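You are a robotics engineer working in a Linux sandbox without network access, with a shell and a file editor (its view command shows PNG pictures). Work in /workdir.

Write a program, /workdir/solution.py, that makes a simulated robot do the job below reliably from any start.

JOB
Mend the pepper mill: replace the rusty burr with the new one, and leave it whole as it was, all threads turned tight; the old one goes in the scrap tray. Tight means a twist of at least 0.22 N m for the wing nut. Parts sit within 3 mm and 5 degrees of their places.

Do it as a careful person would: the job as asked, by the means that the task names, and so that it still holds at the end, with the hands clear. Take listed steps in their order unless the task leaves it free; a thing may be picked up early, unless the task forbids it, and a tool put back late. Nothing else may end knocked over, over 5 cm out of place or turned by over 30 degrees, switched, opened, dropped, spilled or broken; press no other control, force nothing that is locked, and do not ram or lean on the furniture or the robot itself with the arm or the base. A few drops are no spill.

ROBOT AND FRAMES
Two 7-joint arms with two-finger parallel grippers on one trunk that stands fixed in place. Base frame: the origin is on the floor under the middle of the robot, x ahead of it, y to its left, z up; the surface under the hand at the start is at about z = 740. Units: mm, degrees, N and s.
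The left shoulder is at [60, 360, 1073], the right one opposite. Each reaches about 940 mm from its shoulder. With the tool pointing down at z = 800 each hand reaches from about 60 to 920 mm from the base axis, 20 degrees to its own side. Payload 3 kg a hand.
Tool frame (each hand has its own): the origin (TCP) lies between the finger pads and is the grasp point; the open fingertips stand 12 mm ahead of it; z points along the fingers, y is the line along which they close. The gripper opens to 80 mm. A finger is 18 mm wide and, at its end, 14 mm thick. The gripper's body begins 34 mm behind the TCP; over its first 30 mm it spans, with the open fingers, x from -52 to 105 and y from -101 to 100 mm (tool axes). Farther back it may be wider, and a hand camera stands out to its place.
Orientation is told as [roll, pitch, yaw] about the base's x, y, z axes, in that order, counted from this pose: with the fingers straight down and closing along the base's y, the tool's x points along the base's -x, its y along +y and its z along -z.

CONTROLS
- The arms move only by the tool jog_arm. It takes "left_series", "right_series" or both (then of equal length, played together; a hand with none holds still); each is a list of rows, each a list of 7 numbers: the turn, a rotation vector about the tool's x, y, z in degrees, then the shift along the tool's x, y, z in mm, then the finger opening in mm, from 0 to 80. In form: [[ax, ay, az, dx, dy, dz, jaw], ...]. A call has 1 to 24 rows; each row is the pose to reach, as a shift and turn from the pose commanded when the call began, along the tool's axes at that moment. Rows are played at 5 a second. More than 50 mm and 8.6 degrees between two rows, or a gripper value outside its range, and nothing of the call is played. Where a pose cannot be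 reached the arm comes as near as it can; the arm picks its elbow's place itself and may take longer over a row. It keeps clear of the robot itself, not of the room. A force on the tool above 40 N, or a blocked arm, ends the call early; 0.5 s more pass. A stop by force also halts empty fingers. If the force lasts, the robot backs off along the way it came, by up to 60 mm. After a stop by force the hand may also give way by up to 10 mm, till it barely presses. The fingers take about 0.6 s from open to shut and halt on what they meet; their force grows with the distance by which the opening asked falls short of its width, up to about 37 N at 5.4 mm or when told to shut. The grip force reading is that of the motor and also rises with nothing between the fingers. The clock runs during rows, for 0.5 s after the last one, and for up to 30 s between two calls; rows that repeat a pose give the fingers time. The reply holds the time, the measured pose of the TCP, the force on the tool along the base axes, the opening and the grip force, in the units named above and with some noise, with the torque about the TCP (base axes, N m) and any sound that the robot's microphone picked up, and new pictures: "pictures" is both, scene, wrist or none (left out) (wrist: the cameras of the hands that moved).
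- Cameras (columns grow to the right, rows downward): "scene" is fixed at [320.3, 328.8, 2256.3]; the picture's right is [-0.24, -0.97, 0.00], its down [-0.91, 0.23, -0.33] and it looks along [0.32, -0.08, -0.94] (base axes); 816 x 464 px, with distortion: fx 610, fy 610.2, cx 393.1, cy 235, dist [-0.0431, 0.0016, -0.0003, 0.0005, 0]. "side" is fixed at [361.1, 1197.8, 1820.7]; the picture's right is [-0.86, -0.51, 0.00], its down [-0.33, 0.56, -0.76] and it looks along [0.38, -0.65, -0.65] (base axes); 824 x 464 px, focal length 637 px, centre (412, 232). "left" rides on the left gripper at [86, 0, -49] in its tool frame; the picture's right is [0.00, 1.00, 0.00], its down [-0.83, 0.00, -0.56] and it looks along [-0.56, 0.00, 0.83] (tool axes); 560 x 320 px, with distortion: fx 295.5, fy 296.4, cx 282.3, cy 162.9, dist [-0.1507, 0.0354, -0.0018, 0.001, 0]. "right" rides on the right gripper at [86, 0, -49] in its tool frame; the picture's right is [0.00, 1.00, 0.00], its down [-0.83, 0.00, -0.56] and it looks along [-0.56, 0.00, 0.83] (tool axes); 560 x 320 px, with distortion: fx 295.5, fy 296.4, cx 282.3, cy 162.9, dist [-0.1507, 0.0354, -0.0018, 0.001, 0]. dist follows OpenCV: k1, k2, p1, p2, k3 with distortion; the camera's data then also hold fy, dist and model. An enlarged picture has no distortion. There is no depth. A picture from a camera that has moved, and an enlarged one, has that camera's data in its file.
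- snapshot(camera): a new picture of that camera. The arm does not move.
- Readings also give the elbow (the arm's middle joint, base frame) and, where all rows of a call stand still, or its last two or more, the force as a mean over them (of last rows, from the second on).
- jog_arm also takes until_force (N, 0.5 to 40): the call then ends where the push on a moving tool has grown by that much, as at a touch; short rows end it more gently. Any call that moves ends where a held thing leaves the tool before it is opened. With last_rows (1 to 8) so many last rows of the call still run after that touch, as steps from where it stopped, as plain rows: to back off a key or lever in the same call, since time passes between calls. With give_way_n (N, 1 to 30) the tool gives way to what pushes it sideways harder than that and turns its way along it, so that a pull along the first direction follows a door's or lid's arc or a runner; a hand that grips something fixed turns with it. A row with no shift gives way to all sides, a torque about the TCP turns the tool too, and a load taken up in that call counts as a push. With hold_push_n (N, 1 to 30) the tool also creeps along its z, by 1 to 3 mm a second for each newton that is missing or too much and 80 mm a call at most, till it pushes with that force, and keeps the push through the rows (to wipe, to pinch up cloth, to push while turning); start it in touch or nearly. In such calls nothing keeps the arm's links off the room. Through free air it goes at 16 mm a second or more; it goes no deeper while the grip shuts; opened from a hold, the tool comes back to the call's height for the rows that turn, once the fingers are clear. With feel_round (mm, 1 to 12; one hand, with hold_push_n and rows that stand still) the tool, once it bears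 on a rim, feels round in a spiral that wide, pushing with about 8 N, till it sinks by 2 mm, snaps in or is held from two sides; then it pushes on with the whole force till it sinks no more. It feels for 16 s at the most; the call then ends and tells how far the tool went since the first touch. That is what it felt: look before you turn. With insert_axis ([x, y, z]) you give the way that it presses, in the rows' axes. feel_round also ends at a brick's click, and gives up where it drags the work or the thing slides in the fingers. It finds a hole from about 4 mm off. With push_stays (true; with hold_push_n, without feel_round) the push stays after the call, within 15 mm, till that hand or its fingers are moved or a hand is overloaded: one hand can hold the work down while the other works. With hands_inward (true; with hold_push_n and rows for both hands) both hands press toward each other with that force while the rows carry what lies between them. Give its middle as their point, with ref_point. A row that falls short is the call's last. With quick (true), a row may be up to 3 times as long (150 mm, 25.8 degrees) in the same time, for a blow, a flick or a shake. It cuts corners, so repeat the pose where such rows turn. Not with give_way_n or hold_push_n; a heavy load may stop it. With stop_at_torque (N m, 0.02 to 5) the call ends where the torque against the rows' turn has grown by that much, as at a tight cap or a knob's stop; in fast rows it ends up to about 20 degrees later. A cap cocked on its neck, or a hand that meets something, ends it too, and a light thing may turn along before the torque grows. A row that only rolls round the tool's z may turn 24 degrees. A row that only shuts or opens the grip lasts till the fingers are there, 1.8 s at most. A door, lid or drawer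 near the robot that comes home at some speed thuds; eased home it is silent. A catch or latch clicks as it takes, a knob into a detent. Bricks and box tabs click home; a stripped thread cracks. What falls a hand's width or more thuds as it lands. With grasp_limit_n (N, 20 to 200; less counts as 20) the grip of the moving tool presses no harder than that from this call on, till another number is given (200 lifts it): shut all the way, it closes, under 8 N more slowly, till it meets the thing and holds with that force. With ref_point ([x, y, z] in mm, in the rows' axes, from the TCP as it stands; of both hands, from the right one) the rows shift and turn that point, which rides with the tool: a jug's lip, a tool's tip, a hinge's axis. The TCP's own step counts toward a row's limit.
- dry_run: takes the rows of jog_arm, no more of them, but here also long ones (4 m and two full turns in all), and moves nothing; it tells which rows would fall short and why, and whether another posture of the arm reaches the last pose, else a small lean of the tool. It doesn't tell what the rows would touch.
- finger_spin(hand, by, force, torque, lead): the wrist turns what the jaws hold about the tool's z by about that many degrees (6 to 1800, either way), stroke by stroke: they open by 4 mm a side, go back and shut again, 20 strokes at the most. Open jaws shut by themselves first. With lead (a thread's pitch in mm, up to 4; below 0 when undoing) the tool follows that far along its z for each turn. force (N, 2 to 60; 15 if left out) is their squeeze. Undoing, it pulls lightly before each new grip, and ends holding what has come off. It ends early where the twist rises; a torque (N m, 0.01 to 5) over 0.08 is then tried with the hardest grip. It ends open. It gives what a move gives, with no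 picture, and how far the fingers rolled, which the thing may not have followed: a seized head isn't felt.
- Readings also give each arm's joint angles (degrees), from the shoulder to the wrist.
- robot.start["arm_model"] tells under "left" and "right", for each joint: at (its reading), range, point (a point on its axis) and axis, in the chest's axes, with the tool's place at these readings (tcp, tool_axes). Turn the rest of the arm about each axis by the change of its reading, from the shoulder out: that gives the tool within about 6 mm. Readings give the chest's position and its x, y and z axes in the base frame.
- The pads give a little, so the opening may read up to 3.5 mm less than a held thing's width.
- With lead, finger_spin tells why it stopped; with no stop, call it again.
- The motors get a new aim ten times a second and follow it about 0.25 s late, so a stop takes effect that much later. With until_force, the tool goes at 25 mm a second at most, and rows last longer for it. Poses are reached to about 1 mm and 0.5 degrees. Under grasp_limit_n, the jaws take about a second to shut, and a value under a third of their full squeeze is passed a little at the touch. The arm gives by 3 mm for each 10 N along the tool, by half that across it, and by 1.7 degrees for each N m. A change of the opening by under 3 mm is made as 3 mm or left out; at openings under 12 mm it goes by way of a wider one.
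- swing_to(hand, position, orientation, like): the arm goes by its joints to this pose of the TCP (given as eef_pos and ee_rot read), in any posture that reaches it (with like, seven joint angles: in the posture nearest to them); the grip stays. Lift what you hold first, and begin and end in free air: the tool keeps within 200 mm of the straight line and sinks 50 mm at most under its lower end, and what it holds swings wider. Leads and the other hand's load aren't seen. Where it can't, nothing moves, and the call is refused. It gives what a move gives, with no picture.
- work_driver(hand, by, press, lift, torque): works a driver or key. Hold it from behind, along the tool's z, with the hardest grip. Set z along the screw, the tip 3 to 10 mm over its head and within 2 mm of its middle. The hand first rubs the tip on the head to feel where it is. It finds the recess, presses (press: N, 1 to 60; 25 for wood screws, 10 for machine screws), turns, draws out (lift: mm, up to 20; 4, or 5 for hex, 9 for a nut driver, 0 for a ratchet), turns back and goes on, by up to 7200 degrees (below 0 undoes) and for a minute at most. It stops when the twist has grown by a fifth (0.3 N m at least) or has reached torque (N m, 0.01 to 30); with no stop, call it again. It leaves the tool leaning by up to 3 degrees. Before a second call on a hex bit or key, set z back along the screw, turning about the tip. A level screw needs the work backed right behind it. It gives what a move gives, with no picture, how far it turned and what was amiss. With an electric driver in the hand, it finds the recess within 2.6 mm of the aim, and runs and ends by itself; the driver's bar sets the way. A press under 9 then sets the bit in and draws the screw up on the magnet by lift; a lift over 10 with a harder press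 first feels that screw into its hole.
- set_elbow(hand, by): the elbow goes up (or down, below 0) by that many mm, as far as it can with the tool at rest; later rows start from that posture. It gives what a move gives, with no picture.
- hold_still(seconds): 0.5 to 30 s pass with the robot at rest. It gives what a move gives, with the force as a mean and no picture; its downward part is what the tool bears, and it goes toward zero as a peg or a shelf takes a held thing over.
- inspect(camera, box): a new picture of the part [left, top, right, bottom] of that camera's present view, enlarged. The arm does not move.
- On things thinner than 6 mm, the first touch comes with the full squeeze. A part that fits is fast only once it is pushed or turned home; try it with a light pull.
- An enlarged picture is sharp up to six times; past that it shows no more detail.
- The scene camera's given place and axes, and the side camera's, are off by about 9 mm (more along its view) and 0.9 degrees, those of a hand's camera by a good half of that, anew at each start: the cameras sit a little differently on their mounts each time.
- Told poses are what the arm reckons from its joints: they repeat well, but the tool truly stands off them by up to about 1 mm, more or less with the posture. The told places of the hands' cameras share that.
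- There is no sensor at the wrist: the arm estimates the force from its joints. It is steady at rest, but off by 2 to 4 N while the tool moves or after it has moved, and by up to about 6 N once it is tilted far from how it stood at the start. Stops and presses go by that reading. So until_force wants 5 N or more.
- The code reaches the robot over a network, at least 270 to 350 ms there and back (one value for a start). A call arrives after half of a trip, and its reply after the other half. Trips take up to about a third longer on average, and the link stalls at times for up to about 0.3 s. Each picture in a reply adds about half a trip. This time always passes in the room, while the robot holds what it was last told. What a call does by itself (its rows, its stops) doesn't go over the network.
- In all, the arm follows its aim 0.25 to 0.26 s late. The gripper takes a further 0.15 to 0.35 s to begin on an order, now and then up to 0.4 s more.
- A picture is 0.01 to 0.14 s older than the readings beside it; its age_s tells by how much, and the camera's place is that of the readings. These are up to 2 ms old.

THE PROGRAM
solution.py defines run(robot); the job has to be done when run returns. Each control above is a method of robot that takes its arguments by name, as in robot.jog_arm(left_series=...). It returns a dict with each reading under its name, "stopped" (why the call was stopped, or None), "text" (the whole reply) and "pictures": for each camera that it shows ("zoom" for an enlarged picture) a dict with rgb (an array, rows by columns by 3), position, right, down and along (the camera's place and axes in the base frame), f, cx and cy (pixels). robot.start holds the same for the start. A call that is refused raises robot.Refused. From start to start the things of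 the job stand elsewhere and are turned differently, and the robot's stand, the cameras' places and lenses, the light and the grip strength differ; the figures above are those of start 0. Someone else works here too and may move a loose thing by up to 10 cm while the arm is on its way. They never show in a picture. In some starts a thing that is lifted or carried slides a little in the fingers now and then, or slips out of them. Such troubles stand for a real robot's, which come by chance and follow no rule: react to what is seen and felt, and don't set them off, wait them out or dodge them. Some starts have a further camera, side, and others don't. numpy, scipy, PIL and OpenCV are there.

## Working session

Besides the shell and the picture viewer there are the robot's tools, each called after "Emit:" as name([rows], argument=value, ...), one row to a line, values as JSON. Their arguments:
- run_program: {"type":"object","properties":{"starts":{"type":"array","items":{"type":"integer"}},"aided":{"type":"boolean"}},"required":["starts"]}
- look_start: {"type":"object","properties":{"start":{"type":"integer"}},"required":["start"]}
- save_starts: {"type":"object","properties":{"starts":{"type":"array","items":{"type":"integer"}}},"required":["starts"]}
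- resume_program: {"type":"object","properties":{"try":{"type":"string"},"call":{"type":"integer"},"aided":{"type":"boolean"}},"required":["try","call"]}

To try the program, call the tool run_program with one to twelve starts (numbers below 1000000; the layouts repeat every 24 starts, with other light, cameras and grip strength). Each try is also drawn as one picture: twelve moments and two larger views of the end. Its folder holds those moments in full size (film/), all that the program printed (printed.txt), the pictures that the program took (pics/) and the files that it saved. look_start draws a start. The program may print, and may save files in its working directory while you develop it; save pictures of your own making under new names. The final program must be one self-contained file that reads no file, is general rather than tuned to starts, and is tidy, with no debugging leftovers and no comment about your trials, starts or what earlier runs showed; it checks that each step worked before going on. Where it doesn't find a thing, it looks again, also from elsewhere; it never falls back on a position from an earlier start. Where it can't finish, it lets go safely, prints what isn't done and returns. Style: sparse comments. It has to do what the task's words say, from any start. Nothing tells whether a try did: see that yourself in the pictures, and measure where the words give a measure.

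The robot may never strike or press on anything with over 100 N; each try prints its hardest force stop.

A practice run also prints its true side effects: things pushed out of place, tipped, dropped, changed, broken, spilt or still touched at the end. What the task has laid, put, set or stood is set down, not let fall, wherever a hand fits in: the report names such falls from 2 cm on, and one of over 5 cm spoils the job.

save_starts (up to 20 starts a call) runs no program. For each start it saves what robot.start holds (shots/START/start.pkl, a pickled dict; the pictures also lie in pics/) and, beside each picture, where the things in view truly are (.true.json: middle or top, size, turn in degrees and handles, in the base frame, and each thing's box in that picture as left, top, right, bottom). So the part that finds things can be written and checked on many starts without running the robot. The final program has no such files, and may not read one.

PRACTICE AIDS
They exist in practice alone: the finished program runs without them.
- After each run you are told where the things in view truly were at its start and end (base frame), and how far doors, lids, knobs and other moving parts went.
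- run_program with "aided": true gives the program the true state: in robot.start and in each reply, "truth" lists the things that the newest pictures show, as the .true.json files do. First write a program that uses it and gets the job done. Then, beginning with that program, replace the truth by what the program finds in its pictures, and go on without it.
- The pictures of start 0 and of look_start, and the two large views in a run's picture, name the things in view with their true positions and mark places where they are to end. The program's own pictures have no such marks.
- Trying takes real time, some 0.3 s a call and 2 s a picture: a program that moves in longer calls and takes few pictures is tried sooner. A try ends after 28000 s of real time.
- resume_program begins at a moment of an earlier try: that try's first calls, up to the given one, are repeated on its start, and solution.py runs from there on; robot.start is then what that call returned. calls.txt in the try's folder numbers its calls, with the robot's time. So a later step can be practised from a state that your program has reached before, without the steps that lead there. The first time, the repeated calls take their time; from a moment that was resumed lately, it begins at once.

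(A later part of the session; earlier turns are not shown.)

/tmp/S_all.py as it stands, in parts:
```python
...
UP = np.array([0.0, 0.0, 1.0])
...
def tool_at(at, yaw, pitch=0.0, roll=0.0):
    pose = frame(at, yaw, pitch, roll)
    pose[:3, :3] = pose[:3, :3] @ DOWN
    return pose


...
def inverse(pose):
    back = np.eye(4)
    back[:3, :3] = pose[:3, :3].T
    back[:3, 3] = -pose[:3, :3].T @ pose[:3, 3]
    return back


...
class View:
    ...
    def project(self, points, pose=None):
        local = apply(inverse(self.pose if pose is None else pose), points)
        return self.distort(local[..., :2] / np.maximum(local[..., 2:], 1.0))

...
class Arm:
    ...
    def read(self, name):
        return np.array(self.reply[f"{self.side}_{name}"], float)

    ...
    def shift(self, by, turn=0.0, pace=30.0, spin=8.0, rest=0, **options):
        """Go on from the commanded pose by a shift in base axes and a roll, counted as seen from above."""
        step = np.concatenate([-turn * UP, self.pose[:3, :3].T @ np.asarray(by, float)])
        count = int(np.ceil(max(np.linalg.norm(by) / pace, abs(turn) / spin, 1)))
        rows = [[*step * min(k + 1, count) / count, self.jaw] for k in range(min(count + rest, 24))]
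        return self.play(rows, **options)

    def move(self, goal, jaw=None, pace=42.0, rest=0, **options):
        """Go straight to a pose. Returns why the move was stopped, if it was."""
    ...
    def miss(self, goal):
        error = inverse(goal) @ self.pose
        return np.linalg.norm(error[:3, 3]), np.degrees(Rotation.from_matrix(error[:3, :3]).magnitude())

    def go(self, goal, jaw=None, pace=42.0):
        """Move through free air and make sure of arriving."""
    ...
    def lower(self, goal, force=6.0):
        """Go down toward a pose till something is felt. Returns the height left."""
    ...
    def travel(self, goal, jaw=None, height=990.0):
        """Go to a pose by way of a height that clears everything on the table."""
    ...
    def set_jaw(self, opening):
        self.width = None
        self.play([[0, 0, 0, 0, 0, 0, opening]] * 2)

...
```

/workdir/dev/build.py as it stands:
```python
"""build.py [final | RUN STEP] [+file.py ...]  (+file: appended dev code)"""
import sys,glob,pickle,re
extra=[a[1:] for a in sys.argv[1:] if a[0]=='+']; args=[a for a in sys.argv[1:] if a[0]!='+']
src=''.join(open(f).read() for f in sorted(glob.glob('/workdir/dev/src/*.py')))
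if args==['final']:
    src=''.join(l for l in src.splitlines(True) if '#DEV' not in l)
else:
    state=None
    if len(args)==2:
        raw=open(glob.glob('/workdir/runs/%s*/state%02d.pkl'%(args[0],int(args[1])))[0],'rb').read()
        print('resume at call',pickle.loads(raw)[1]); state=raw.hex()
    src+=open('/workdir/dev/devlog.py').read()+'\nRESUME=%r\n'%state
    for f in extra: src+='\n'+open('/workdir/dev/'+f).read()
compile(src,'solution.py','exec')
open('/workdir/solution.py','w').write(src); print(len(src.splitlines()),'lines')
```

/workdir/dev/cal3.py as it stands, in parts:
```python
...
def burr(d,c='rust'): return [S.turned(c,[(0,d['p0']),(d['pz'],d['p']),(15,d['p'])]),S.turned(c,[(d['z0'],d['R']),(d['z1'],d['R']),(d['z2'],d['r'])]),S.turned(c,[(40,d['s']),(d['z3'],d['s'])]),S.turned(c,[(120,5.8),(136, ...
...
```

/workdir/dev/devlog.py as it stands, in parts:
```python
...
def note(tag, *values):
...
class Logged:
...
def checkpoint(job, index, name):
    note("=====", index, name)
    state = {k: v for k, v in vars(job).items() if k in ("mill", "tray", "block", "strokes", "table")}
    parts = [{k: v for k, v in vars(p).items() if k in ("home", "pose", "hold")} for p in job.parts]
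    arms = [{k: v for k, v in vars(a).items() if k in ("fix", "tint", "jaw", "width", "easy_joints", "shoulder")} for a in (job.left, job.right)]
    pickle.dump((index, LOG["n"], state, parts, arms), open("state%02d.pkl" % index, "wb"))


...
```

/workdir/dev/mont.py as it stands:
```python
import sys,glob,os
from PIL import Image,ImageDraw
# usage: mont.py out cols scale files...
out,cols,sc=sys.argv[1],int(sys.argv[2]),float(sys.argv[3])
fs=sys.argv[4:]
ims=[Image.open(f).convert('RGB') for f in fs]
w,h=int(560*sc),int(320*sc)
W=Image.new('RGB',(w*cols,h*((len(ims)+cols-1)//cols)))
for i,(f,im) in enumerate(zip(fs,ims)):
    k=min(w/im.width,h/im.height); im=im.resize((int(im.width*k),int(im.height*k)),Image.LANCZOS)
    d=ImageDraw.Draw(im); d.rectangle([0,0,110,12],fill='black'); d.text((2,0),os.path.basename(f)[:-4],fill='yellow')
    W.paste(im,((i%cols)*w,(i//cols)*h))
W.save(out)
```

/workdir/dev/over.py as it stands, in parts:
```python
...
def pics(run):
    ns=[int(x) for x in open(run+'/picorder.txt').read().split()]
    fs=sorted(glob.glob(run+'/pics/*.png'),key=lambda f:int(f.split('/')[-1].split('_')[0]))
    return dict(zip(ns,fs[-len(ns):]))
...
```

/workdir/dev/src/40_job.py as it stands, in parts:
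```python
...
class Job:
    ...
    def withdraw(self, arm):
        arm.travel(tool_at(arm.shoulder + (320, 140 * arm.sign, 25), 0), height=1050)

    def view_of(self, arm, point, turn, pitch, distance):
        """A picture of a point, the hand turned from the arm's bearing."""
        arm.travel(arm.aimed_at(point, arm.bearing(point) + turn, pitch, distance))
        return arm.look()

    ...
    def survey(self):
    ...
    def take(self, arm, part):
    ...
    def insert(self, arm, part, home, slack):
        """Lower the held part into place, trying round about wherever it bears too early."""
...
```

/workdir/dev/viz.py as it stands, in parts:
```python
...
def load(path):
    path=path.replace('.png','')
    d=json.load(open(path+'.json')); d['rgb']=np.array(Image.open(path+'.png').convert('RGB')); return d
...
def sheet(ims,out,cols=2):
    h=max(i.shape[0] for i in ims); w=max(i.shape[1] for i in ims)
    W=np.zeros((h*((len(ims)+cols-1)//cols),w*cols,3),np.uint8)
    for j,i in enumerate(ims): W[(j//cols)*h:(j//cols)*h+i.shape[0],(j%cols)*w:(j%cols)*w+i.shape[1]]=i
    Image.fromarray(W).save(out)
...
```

View /tmp/m1.png

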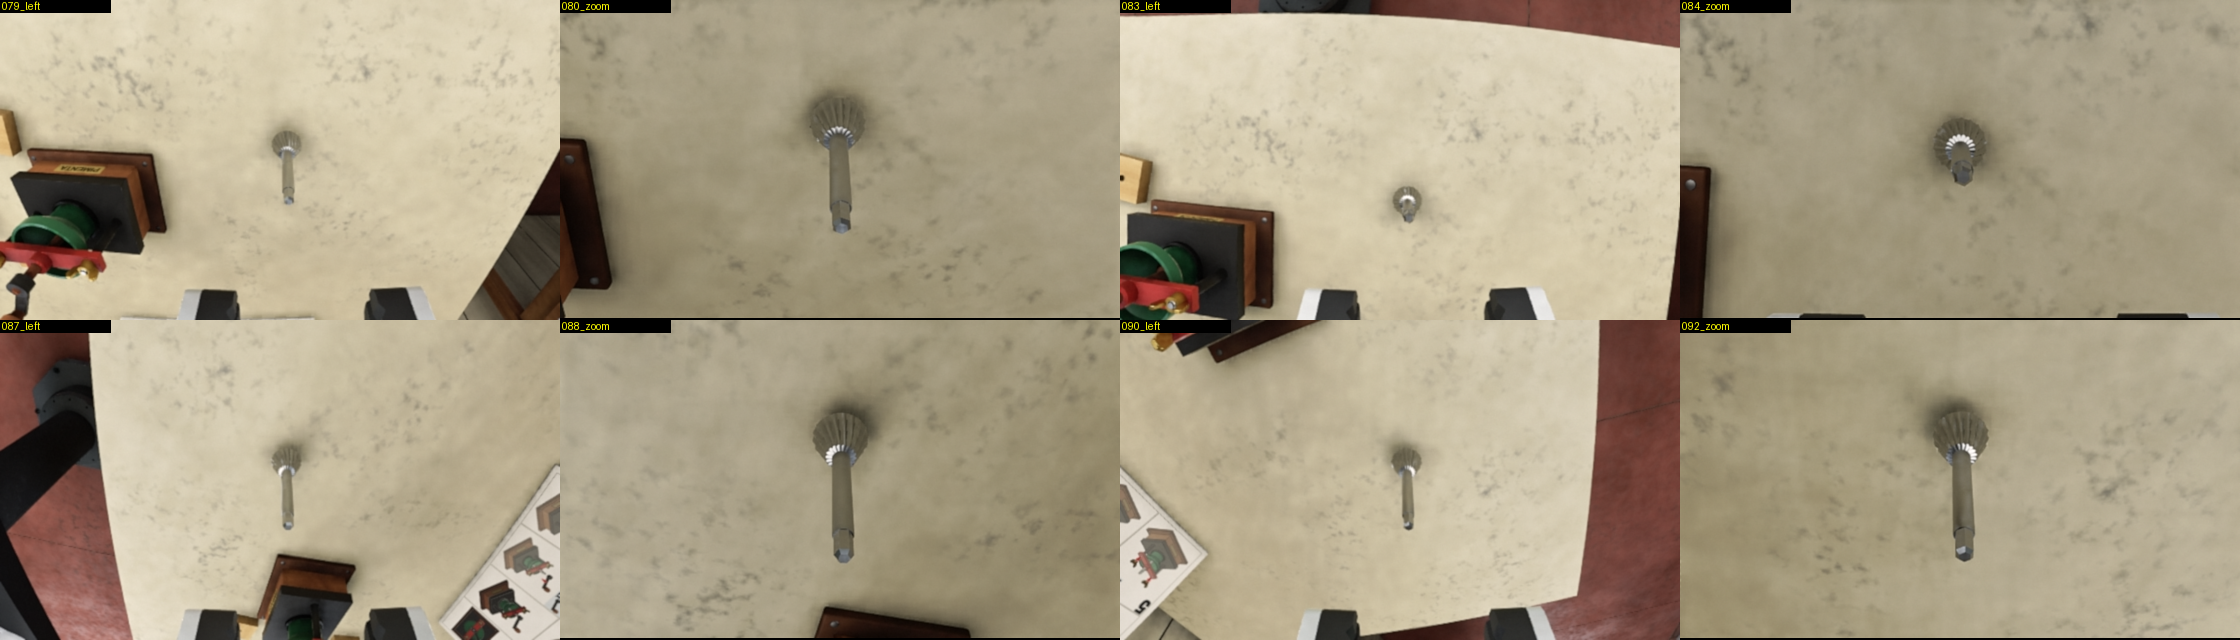

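```bash
cd /workdir; cat > dev/expA.py <<'E'
def run(robot):
    robot = Logged(robot)
    job = Job(robot)
    job.survey()
    checkpoint(job, 1, "x")
    arm = job.left
    if abs(job.block[0, 3] - 662) < 1.5:
        for yaw, pitch in ((0, -25), (0, -32), (0, -40), (0, -50), (0, -65), (-170, 48), (-170, 55), (-170, 62), (-170, 70), (-170, 80)):
            arm.travel(tool_at((680, 450, 740 + 25 + max(0, -pitch - 25) * 1.7 + max(0, pitch - 48)), yaw, pitch), 40, height=880)
            arm.lower(tool_at((680, 450, 738), yaw, pitch), force=6)
            note("touch", pitch, arm.pose, arm.read("contact_force"), arm.read("joint angles"))
            arm.shift(40 * UP)
        for yaw, pitch in ((-90, 50), (-90, -35), (90, 50), (90, -35), (-45, 50), (45, 50), (-135, 50), (-135, -35), (-190, -35)):
            arm.go(tool_at((680, 450, 900), 0))
            goal = tool_at((680, 450, 800), yaw, pitch)
            rows = []
            for share in np.linspace(0.2, 1, 5):
                step = inverse(arm.pose) @ tool_at((680, 450, 900 - 100 * share), yaw * share, pitch * share)
                rows.append([*Rotation.from_matrix(step[:3, :3]).as_rotvec(degrees=True), *step[:3, 3], 40])
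            text = robot.dry_run(left_series=[[float(x) for x in r] for r in rows])["text"]
            stopped = arm.move(goal)
            note("dry", yaw, pitch, text[:200], arm.miss(goal), arm.read("joint angles"), arm.read("elbow"))
        arm.go(tool_at((680, 450, 900), 0))
    job.take(arm, job.burr)
    arm.shift(30 * UP, pace=8)
    arm.travel(tool_at((700, 450, 900), 0, 5))
    arm.set_jaw(40)
    job.burr.arm = None
    robot.hold_still(seconds=3)
    job.withdraw(arm)
    r = robot.snapshot(camera="scene")
    spot = np.array([t["centre"] for t in r["truth"] if t["name"] == "burr"][0], float)
    if "side" in robot.start["pictures"]:
        robot.snapshot(camera="side")
    for turn, pitch in ((0, 5), (-80, 0), (70, 0)):
        view = job.view_of(arm, spot, turn, pitch, 340)
        c = view.project(spot)
        box = np.clip([*(c - 85), *(c + 85)], 0, [560, 320, 560, 320])
        r = robot.inspect(camera="left", box=[int(x) for x in box])
E
python dev/build.py +expA.py
```

```text
1234 lines
```

Emit:
run_program(starts=[4,1,2,7], aided=true)

```text
start 4: the program crashed; ended at 129 s after 65 calls; force stops 0; side effects: none; picture: runs/030_start4/film.png
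truly, at the start (base frame, mm): burr middle [662.0, -29.0, 813.0], turned -118.0 degrees; green hopper middle [800.0, 120.0, 840.0], turned -90.0 degrees; red bridge middle [800.0, 120.0, 883.0], turned -90.0 degrees; crank middle [833.0, 101.0, 927.0], turned -30.0 degrees; wing nut middle [800.0, 180.0, 892.0], turned -90.0 degrees; wing nut middle [800.0, 60.0, 892.0], turned -90.0 degrees; rusty burr middle [800.0, 120.0, 861.0], turned -90.0 degrees; scrap tray top [820.0, -195.0, 744.0], turned -90.0 degrees; spindle block middle [662.0, -29.0, 750.0], turned -118.0 degrees; scrap tray middle [820.0, -195.0, 754.0], turned -90.0 degrees
truly, at the end (base frame, mm): burr middle [662.0, -29.0, 813.0], turned -118.0 degrees; green hopper middle [800.0, 120.0, 840.0], turned -90.0 degrees; red bridge middle [800.0, 120.0, 883.0], turned -90.0 degrees; crank middle [833.0, 101.0, 927.0], turned -30.0 degrees; wing nut middle [800.0, 180.0, 892.0], turned -90.0 degrees; wing nut middle [800.0, 60.0, 892.0], turned -90.0 degrees; rusty burr middle [800.0, 120.0, 861.0], turned -90.0 degrees; scrap tray top [820.0, -195.0, 744.0], turned -90.0 degrees
Traceback (most recent call last):
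  File "solution.py", line 536, in go
    self.reply = self.robot.swing_to(hand=self.side, position=goal[:3, 3].tolist(),
                 ~~~~~~~~~~~~~~~~~~~^^^^^^^^^^^^^^^^^^^^^^^^^^^^^^^^^^^^^^^^^^^^^^^
  File "solution.py", line 1148, in call
    out = getattr(self._r, name)(**kw)
Refused: it found no way there; nothing moved

The above exception was the direct cause of the following exception:

Traceback (most recent call last):
  File "solution.py", line 1204, in run
    arm.travel(tool_at((680, 450, 740 + 25 + max(0, -pitch - 25) * 1.7 + max(0, pitch - 48)), yaw, pitch), 40, height=880)
    ~~~~~~~~~~^^^^^^^^^^^^^^^^^^^^^^^^^^^^^^^^^^^^^^^^^^^^^^^^^^^^^^^^^^^^^^^^^^^^^^^^^^^^^^^^^^^^^^^^^^^^^^^^^^^^^^^^^^^^
  File "solution.py", line 564, in travel
    self.go(goal, jaw)
    ~~~~~~~^^^^^^^^^^^
  File "solution.py", line 539, in go
    raise Trouble(f"the {self.side} hand cannot get to {goal[:3, 3].round()}") from refusal
<run_path>.Trouble: the left hand cannot get to [680. 450. 779.]

start 1: the program ran to its end; ended at 127 s after 69 calls; force stops 0; side effects: none; picture: runs/030_start1/film.png
truly, at the start (base frame, mm): burr middle [701.0, -22.0, 813.0], turned -99.0 degrees; green hopper middle [800.0, 120.0, 840.0], turned -90.0 degrees; red bridge middle [800.0, 120.0, 883.0], turned -90.0 degrees; crank middle [833.0, 101.0, 927.0], turned -30.0 degrees; wing nut middle [800.0, 180.0, 892.0], turned -90.0 degrees; wing nut middle [800.0, 60.0, 892.0], turned -90.0 degrees; rusty burr middle [800.0, 120.0, 861.0], turned -90.0 degrees; scrap tray top [820.0, -195.0, 744.0], turned -90.0 degrees; spindle block middle [701.0, -22.0, 750.0], turned -99.0 degrees; scrap tray middle [820.0, -195.0, 754.0], turned -90.0 degrees
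truly, at the end (base frame, mm): burr middle [728.0, 446.0, 753.0], turned -92.0 degrees; green hopper middle [800.0, 120.0, 840.0], turned -90.0 degrees; red bridge middle [800.0, 120.0, 883.0], turned -90.0 degrees; crank middle [833.0, 101.0, 927.0], turned -30.0 degrees; wing nut middle [800.0, 180.0, 892.0], turned -90.0 degrees; wing nut middle [800.0, 60.0, 892.0], turned -90.0 degrees; rusty burr middle [800.0, 120.0, 861.0], turned -90.0 degrees; scrap tray top [820.0, -195.0, 744.0], turned -90.0 degrees; spindle block middle [701.0, -22.0, 750.0], turned -99.0 degrees

start 2: the program ran to its end; ended at 109 s after 56 calls; force stops 0; side effects: none; picture: runs/030_start2/film.png
truly, at the start (base frame, mm): burr middle [637.0, -27.0, 813.0], turned -95.0 degrees; green hopper middle [800.0, 120.0, 840.0], turned -90.0 degrees; red bridge middle [800.0, 120.0, 883.0], turned -90.0 degrees; crank middle [833.0, 101.0, 927.0], turned -30.0 degrees; wing nut middle [800.0, 180.0, 892.0], turned -90.0 degrees; wing nut middle [800.0, 60.0, 892.0], turned -90.0 degrees; rusty burr middle [800.0, 120.0, 861.0], turned -90.0 degrees; scrap tray top [820.0, -195.0, 744.0], turned -90.0 degrees; spindle block middle [637.0, -27.0, 750.0], turned -95.0 degrees
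truly, at the end (base frame, mm): burr middle [731.0, 448.0, 753.0], turned -94.0 degrees; green hopper middle [800.0, 120.0, 840.0], turned -90.0 degrees; red bridge middle [800.0, 120.0, 883.0], turned -90.0 degrees; crank middle [833.0, 101.0, 927.0], turned -30.0 degrees; wing nut middle [800.0, 180.0, 892.0], turned -90.0 degrees; wing nut middle [800.0, 60.0, 892.0], turned -90.0 degrees; rusty burr middle [800.0, 120.0, 861.0], turned -90.0 degrees; scrap tray top [820.0, -195.0, 744.0], turned -90.0 degrees; spindle block middle [637.0, -28.0, 750.0], turned -95.0 degrees

start 7: the program crashed; ended at 136 s after 67 calls; force stops 1, the hardest at 40 N; side effects: none; picture: runs/030_start7/film.png
truly, at the start (base frame, mm): burr middle [661.0, -56.0, 813.0], turned -67.0 degrees; green hopper middle [800.0, 120.0, 840.0], turned -90.0 degrees; red bridge middle [800.0, 120.0, 883.0], turned -90.0 degrees; crank middle [833.0, 101.0, 927.0], turned -30.0 degrees; wing nut middle [800.0, 180.0, 892.0], turned -90.0 degrees; wing nut middle [800.0, 60.0, 892.0], turned -90.0 degrees; rusty burr middle [800.0, 120.0, 861.0], turned -90.0 degrees; scrap tray top [820.0, -195.0, 744.0], turned -90.0 degrees; spindle block middle [661.0, -56.0, 750.0], turned -67.0 degrees; scrap tray middle [820.0, -195.0, 754.0], turned -90.0 degrees
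truly, at the end (base frame, mm): burr middle [661.0, -56.0, 813.0], turned -67.0 degrees; green hopper middle [800.0, 120.0, 840.0], turned -90.0 degrees; red bridge middle [800.0, 120.0, 883.0], turned -90.0 degrees; crank middle [833.0, 101.0, 927.0], turned -30.0 degrees; wing nut middle [800.0, 180.0, 892.0], turned -90.0 degrees; wing nut middle [800.0, 60.0, 892.0], turned -90.0 degrees; rusty burr middle [800.0, 120.0, 861.0], turned -90.0 degrees; scrap tray top [820.0, -195.0, 744.0], turned -90.0 degrees; leaflet middle [1091.0, 334.0, 873.0], turned -95.0 degrees
Traceback (most recent call last):
  File "solution.py", line 536, in go
    self.reply = self.robot.swing_to(hand=self.side, position=goal[:3, 3].tolist(),
                 ~~~~~~~~~~~~~~~~~~~^^^^^^^^^^^^^^^^^^^^^^^^^^^^^^^^^^^^^^^^^^^^^^^
  File "solution.py", line 1148, in call
    out = getattr(self._r, name)(**kw)
Refused: it found no way there; nothing moved

The above exception was the direct cause of the following exception:

Traceback (most recent call last):
  File "solution.py", line 1204, in run
    arm.travel(tool_at((680, 450, 740 + 25 + max(0, -pitch - 25) * 1.7 + max(0, pitch - 48)), yaw, pitch), 40, height=880)
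    ~~~~~~~~~~^^^^^^^^^^^^^^^^^^^^^^^^^^^^^^^^^^^^^^^^^^^^^^^^^^^^^^^^^^^^^^^^^^^^^^^^^^^^^^^^^^^^^^^^^^^^^^^^^^^^^^^^^^^^
  File "solution.py", line 564, in travel
    self.go(goal, jaw)
    ~~~~~~~^^^^^^^^^^^
  File "solution.py", line 539, in go
    raise Trouble(f"the {self.side} hand cannot get to {goal[:3, 3].round()}") from refusal
<run_path>.Trouble: the left hand cannot get to [680. 450. 779.]
```

```bash
cd /workdir; grep 'touch\|STOP' runs/030_start4/log.txt runs/030_start7/log.txt | cut -c1-220; tail -9 runs/030_start4/trace.txt | cut -c1-200;  tail -9 runs/030_start7/trace.txt | cut -c1-200; python dev/mont.py /tmp/m1.png 4 1 $(ls runs/030_start1/pics/*.png | tail -6) $(ls runs/030_start2/pics/*.png | tail -6)
```

```text
runs/030_start4/log.txt:  31   68.2 touch -25 T[679.7 450.0 755.0 | 0.0 -25.0 -0.1] [1.9 0.4 0.3] [-16.2  42.5   7.9 121.6   2.8  -8.4 -14.6]
runs/030_start4/log.txt:  35   75.7 touch -32 T[680.2 450.6 755.2 | 0.1 -32.2 0.0] [ 2.  -1.   1.6] [-19.8  44.9  10.9 123.3   0.7 -19.1 -14.9]
runs/030_start4/log.txt:  39   82.2 touch -40 T[679.7 449.8 763.3 | 0.0 -39.7 0.0] [ 1.8 -0.8 -0.6] [-22.9  47.   13.3 124.9  -2.3 -29.5 -14.7]
runs/030_start4/log.txt:  45   94.3 touch -50 T[680.9 449.9 780.9 | 0.0 -49.5 -0.1] [ 2.7 -1.4  0.1] [  28.7   45.1  -34.9  115.5  151.4   29.4 -134.6]
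runs/030_start4/log.txt:  51  103.2 touch -65 T[681.2 453.0 808.9 | -0.1 -64.4 -0.7] [ 3.6 -1.5  1.1] [  -0.8   33.9   -8.9  122.   164.4   41.4 -167.5]
runs/030_start4/log.txt:  58  120.5 touch 48 T[679.8 449.7 755.0 | -0.1 47.8 -170.1] [ 2.9 -1.2  1.7] [ -56.    55.9   43.6  113.1 -155.5   28.2  -59.1]
runs/030_start4/log.txt:  61  124.8 touch 55 T[680.2 449.8 766.5 | -0.1 55.1 -170.2] [ 2.2 -1.1 -0.6] [ -77.1   78.5   61.1  118.8 -164.3   41.5  -81.2]
runs/030_start7/log.txt:  31   70.4 touch -25 T[679.6 450.0 755.3 | -0.1 -25.0 -0.1] [ 0.1 -1.2  0.3] [-16.4  42.5   8.5 121.6   6.2  -8.4 -17.7]
runs/030_start7/log.txt:  35   77.5 touch -32 T[680.4 449.9 755.2 | -0.2 -31.9 0.0] [-0.2 -0.9  1.3] [-21.   45.   12.8 123.2   3.9 -18.6 -18.5]
runs/030_start7/log.txt:  39   84.4 touch -40 T[680.3 450.0 763.5 | 0.0 -39.7 -0.1] [ 0.2 -0.5  0.7] [-24.6  47.4  15.5 124.8   0.1 -29.4 -18. ]
runs/030_start7/log.txt:  45   96.8 touch -50 T[679.9 449.8 780.6 | 0.1 -49.4 0.2] [-0.3 -1.1 -0.2] [  29.3   45.3  -35.4  115.6  151.8   29.2 -134.4]
runs/030_start7/log.txt:  50  104.7 touch -65 T[680.5 452.4 808.4 | -1.2 -64.1 0.2] [ 0.5 -1.3  0. ] [   2.1   34.2  -11.6  122.1  163.8   41.7 -165.1]
runs/030_start7/log.txt:  57  119.1 STOP stopped (left hand): the force on the tool passed its limit at 40 N (the readings are from after the stop); the commanded pose is now the measured one
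runs/030_start7/log.txt:  58  120.7 touch 48 T[647.8 346.4 763.2 | 16.2 25.0 -163.6] [-1.3 -0.5  0. ] [ -14.5   40.5    8.8  129.1  -25.1  -17.4 -150.5]
runs/030_start7/log.txt:  63  132.1 touch 55 T[680.8 449.4 768.3 | 0.2 55.1 -169.6] [ 0.2 -0.9 -0.1] [ -76.    76.6   60.5  118.8 -163.9   41.3  -79. ]
56 116.4 jog_arm l [680.5, 449.7, 765.6] [-0.3, 47.9, -170.3] F[0.6, -0.9, 0.3] T[-0.14, 0.25, 0.22] gap 40.0 
57 118.8 jog_arm l [679.9, 449.7, 755.0] [-0.1, 47.8, -170.1] F[3.4, -0.5, 1.4] T[-0.16, 0.52, 0.32] gap 40.0 stopped in row 7 (left hand): the force on the tool changed by as much as was asked; the c
58 120.5 jog_arm l [679.8, 449.7, 755.0] [-0.1, 47.8, -170.1] F[2.9, -1.2, 1.7] T[-0.13, 0.58, 0.27] gap 40.0 stopped in row 3 (left hand): the force on the tool changed by as much as was asked; the c
59 121.7 jog_arm l [679.5, 449.4, 794.9] [-0.1, 47.8, -170.2] F[3.3, -0.2, 0.5] T[-0.24, 0.41, 0.1] gap 40.0 
60 123.2 jog_arm l [680.1, 452.0, 771.7] [-0.6, 55.0, -170.4] F[3.7, -0.2, -1.3] T[-0.21, 0.32, 0.16] gap 40.0 
61 124.8 jog_arm l [680.2, 449.8, 766.5] [-0.1, 55.1, -170.2] F[2.2, -1.1, -0.6] T[-0.08, 0.23, 0.32] gap 40.0 
62 126.3 jog_arm l [680.9, 450.3, 806.8] [-0.3, 54.7, -170.3] F[3.7, -0.2, -1.3] T[-0.15, 0.26, 0.12] gap 40.0 
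63 127.3 jog_arm l [680.4, 450.4, 798.3] [-0.3, 57.3, -170.4] F[4.4, 0.6, 1.1] T[-0.23, 0.51, 0.11] gap 40.0 
64 128.3 jog_arm l [680.6, 450.1, 797.5] [-0.3, 57.2, -170.3] F[4.4, -0.1, 1.8] T[-0.12, 0.61, 0.2] gap 40.0 
58 120.7 jog_arm l [647.8, 346.4, 763.2] [16.2, 25.0, -163.6] F[-1.3, -0.5, 0.0] T[0.14, 0.01, 0.09] gap 40.0 stopped in row 4 (left hand): the force on the tool changed by as much as was asked; the c
59 122.0 jog_arm l [647.9, 346.6, 803.0] [15.8, 25.6, -163.7] F[1.3, -0.6, -1.5] T[0.21, 0.06, -0.26] gap 40.0 
60 123.5 jog_arm l [647.8, 346.0, 879.4] [15.7, 25.6, -163.8] F[0.2, -0.9, -2.2] T[0.13, -0.02, -0.14] gap 40.0 
61 127.1 jog_arm l [680.7, 450.9, 879.8] [0.3, 54.6, -170.0] F[0.1, -1.9, -0.4] T[0.29, -0.14, 0.09] gap 40.0 
62 129.5 jog_arm l [680.5, 448.3, 773.1] [0.3, 55.1, -169.5] F[-0.5, 0.0, -0.6] T[0.29, -0.06, -0.16] gap 40.0 
63 132.1 jog_arm l [680.8, 449.4, 768.3] [0.2, 55.1, -169.6] F[0.2, -0.9, -0.1] T[0.36, -0.11, -0.04] gap 40.0 
64 133.3 jog_arm l [680.3, 450.0, 806.8] [0.3, 55.0, -169.4] F[0.7, -0.8, -0.6] T[0.32, -0.04, -0.16] gap 40.0 
65 134.4 jog_arm l [680.9, 449.8, 798.7] [-0.2, 57.1, -169.9] F[0.5, -0.4, -1.2] T[0.2, -0.11, -0.04] gap 40.0 
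66 135.5 jog_arm l [680.8, 449.6, 798.8] [-0.2, 57.1, -169.9] F[0.4, -0.7, -0.8] T[0.21, -0.11, -0.03] gap 40.0 
```

View /tmp/m1.png

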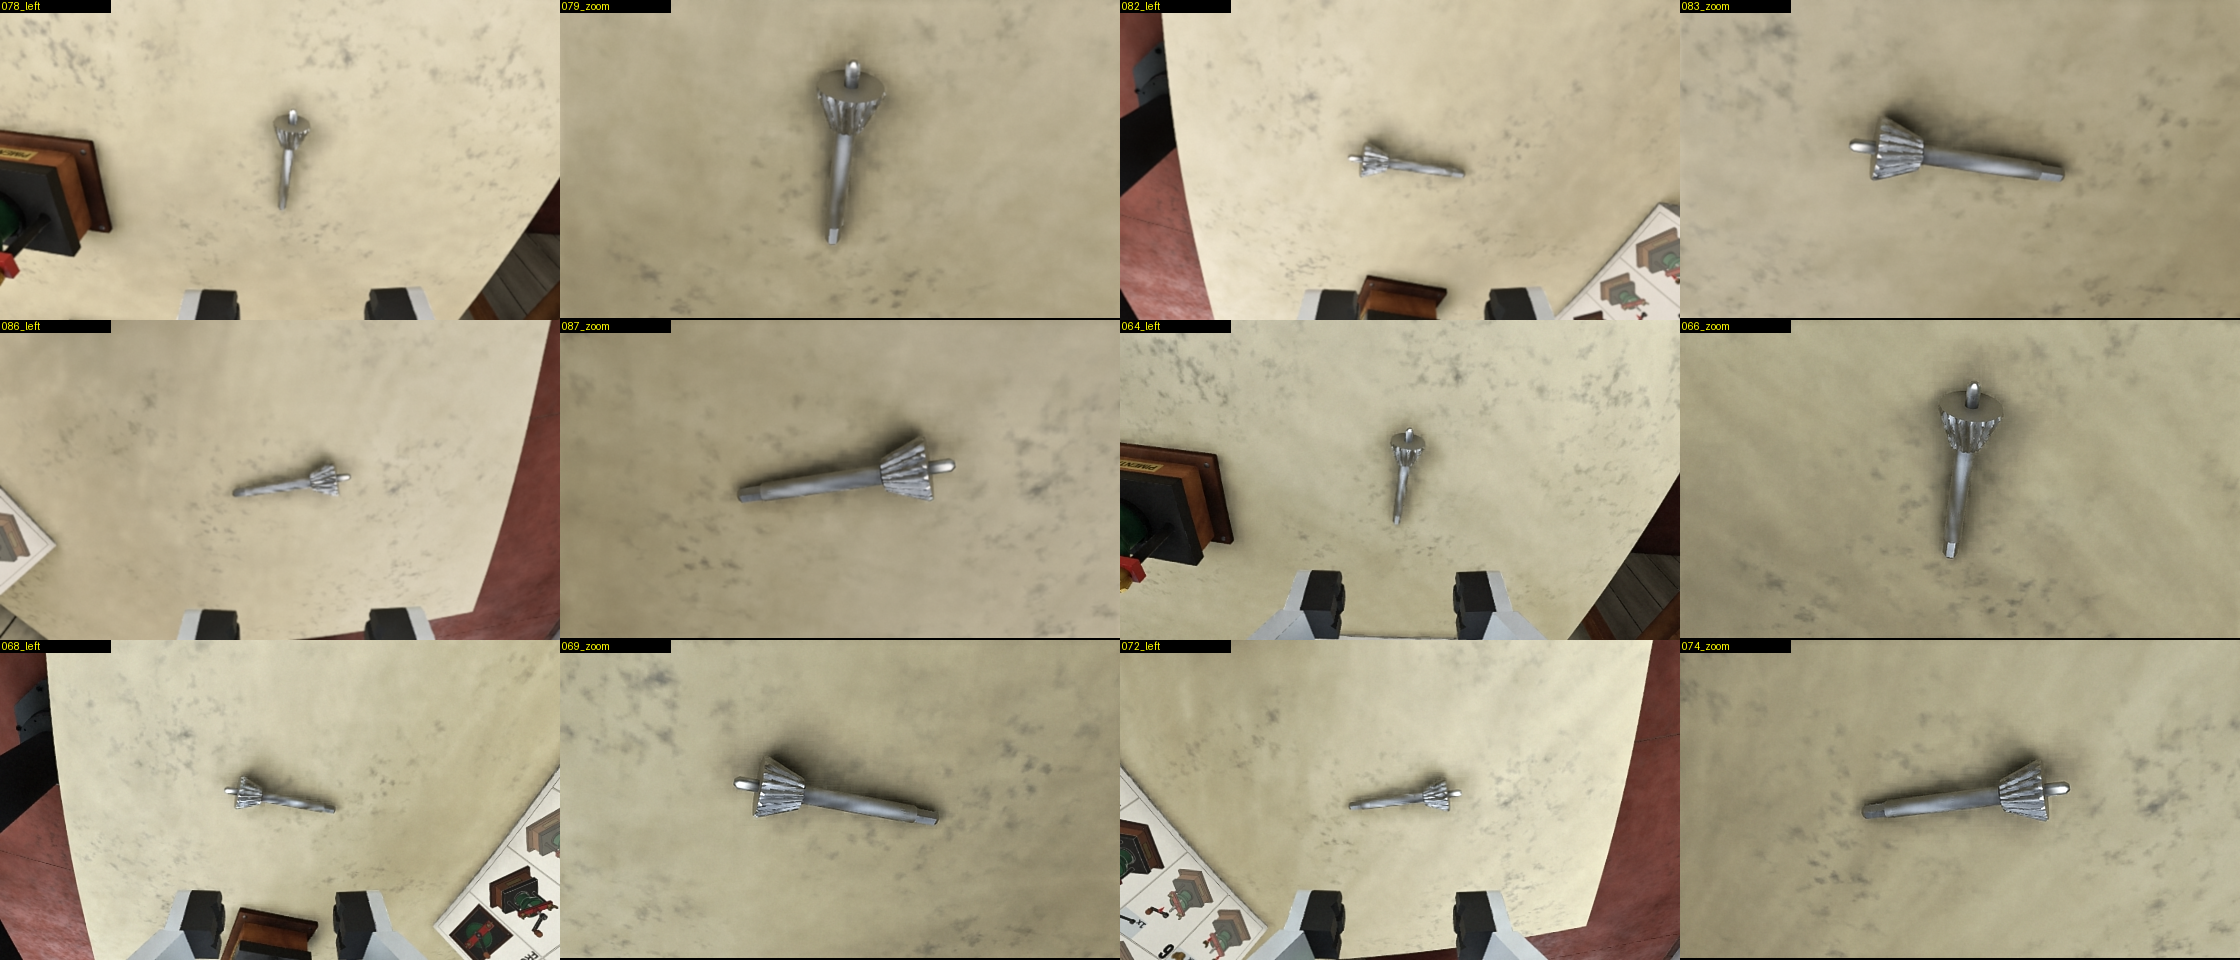

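```bash
cd /workdir
python - <<'E'
import sys; sys.path.insert(0,'dev')
from over import *
ims=[]
for run,ns in (('runs/028_start4',(476,442,464,288,241,232)),):
    P=pics(run)
    for n in ns:
        if n in P: ims.append(cv2.resize(load(P[n])['rgb'],None,fx=1.3,fy=1.3,interpolation=cv2.INTER_CUBIC))
P=pics('runs/028_start3'); print(sorted(P)[-12:])
ims.append(cv2.resize(load(P[19 if 19 in P else sorted(P)[2]])['rgb'],None,fx=1.3,fy=1.3))
sheet(ims,'/tmp/m1.png',3)
E
```

```text
[380, 384, 450, 459, 462, 473, 482, 493, 498, 508, 517, 522]
```

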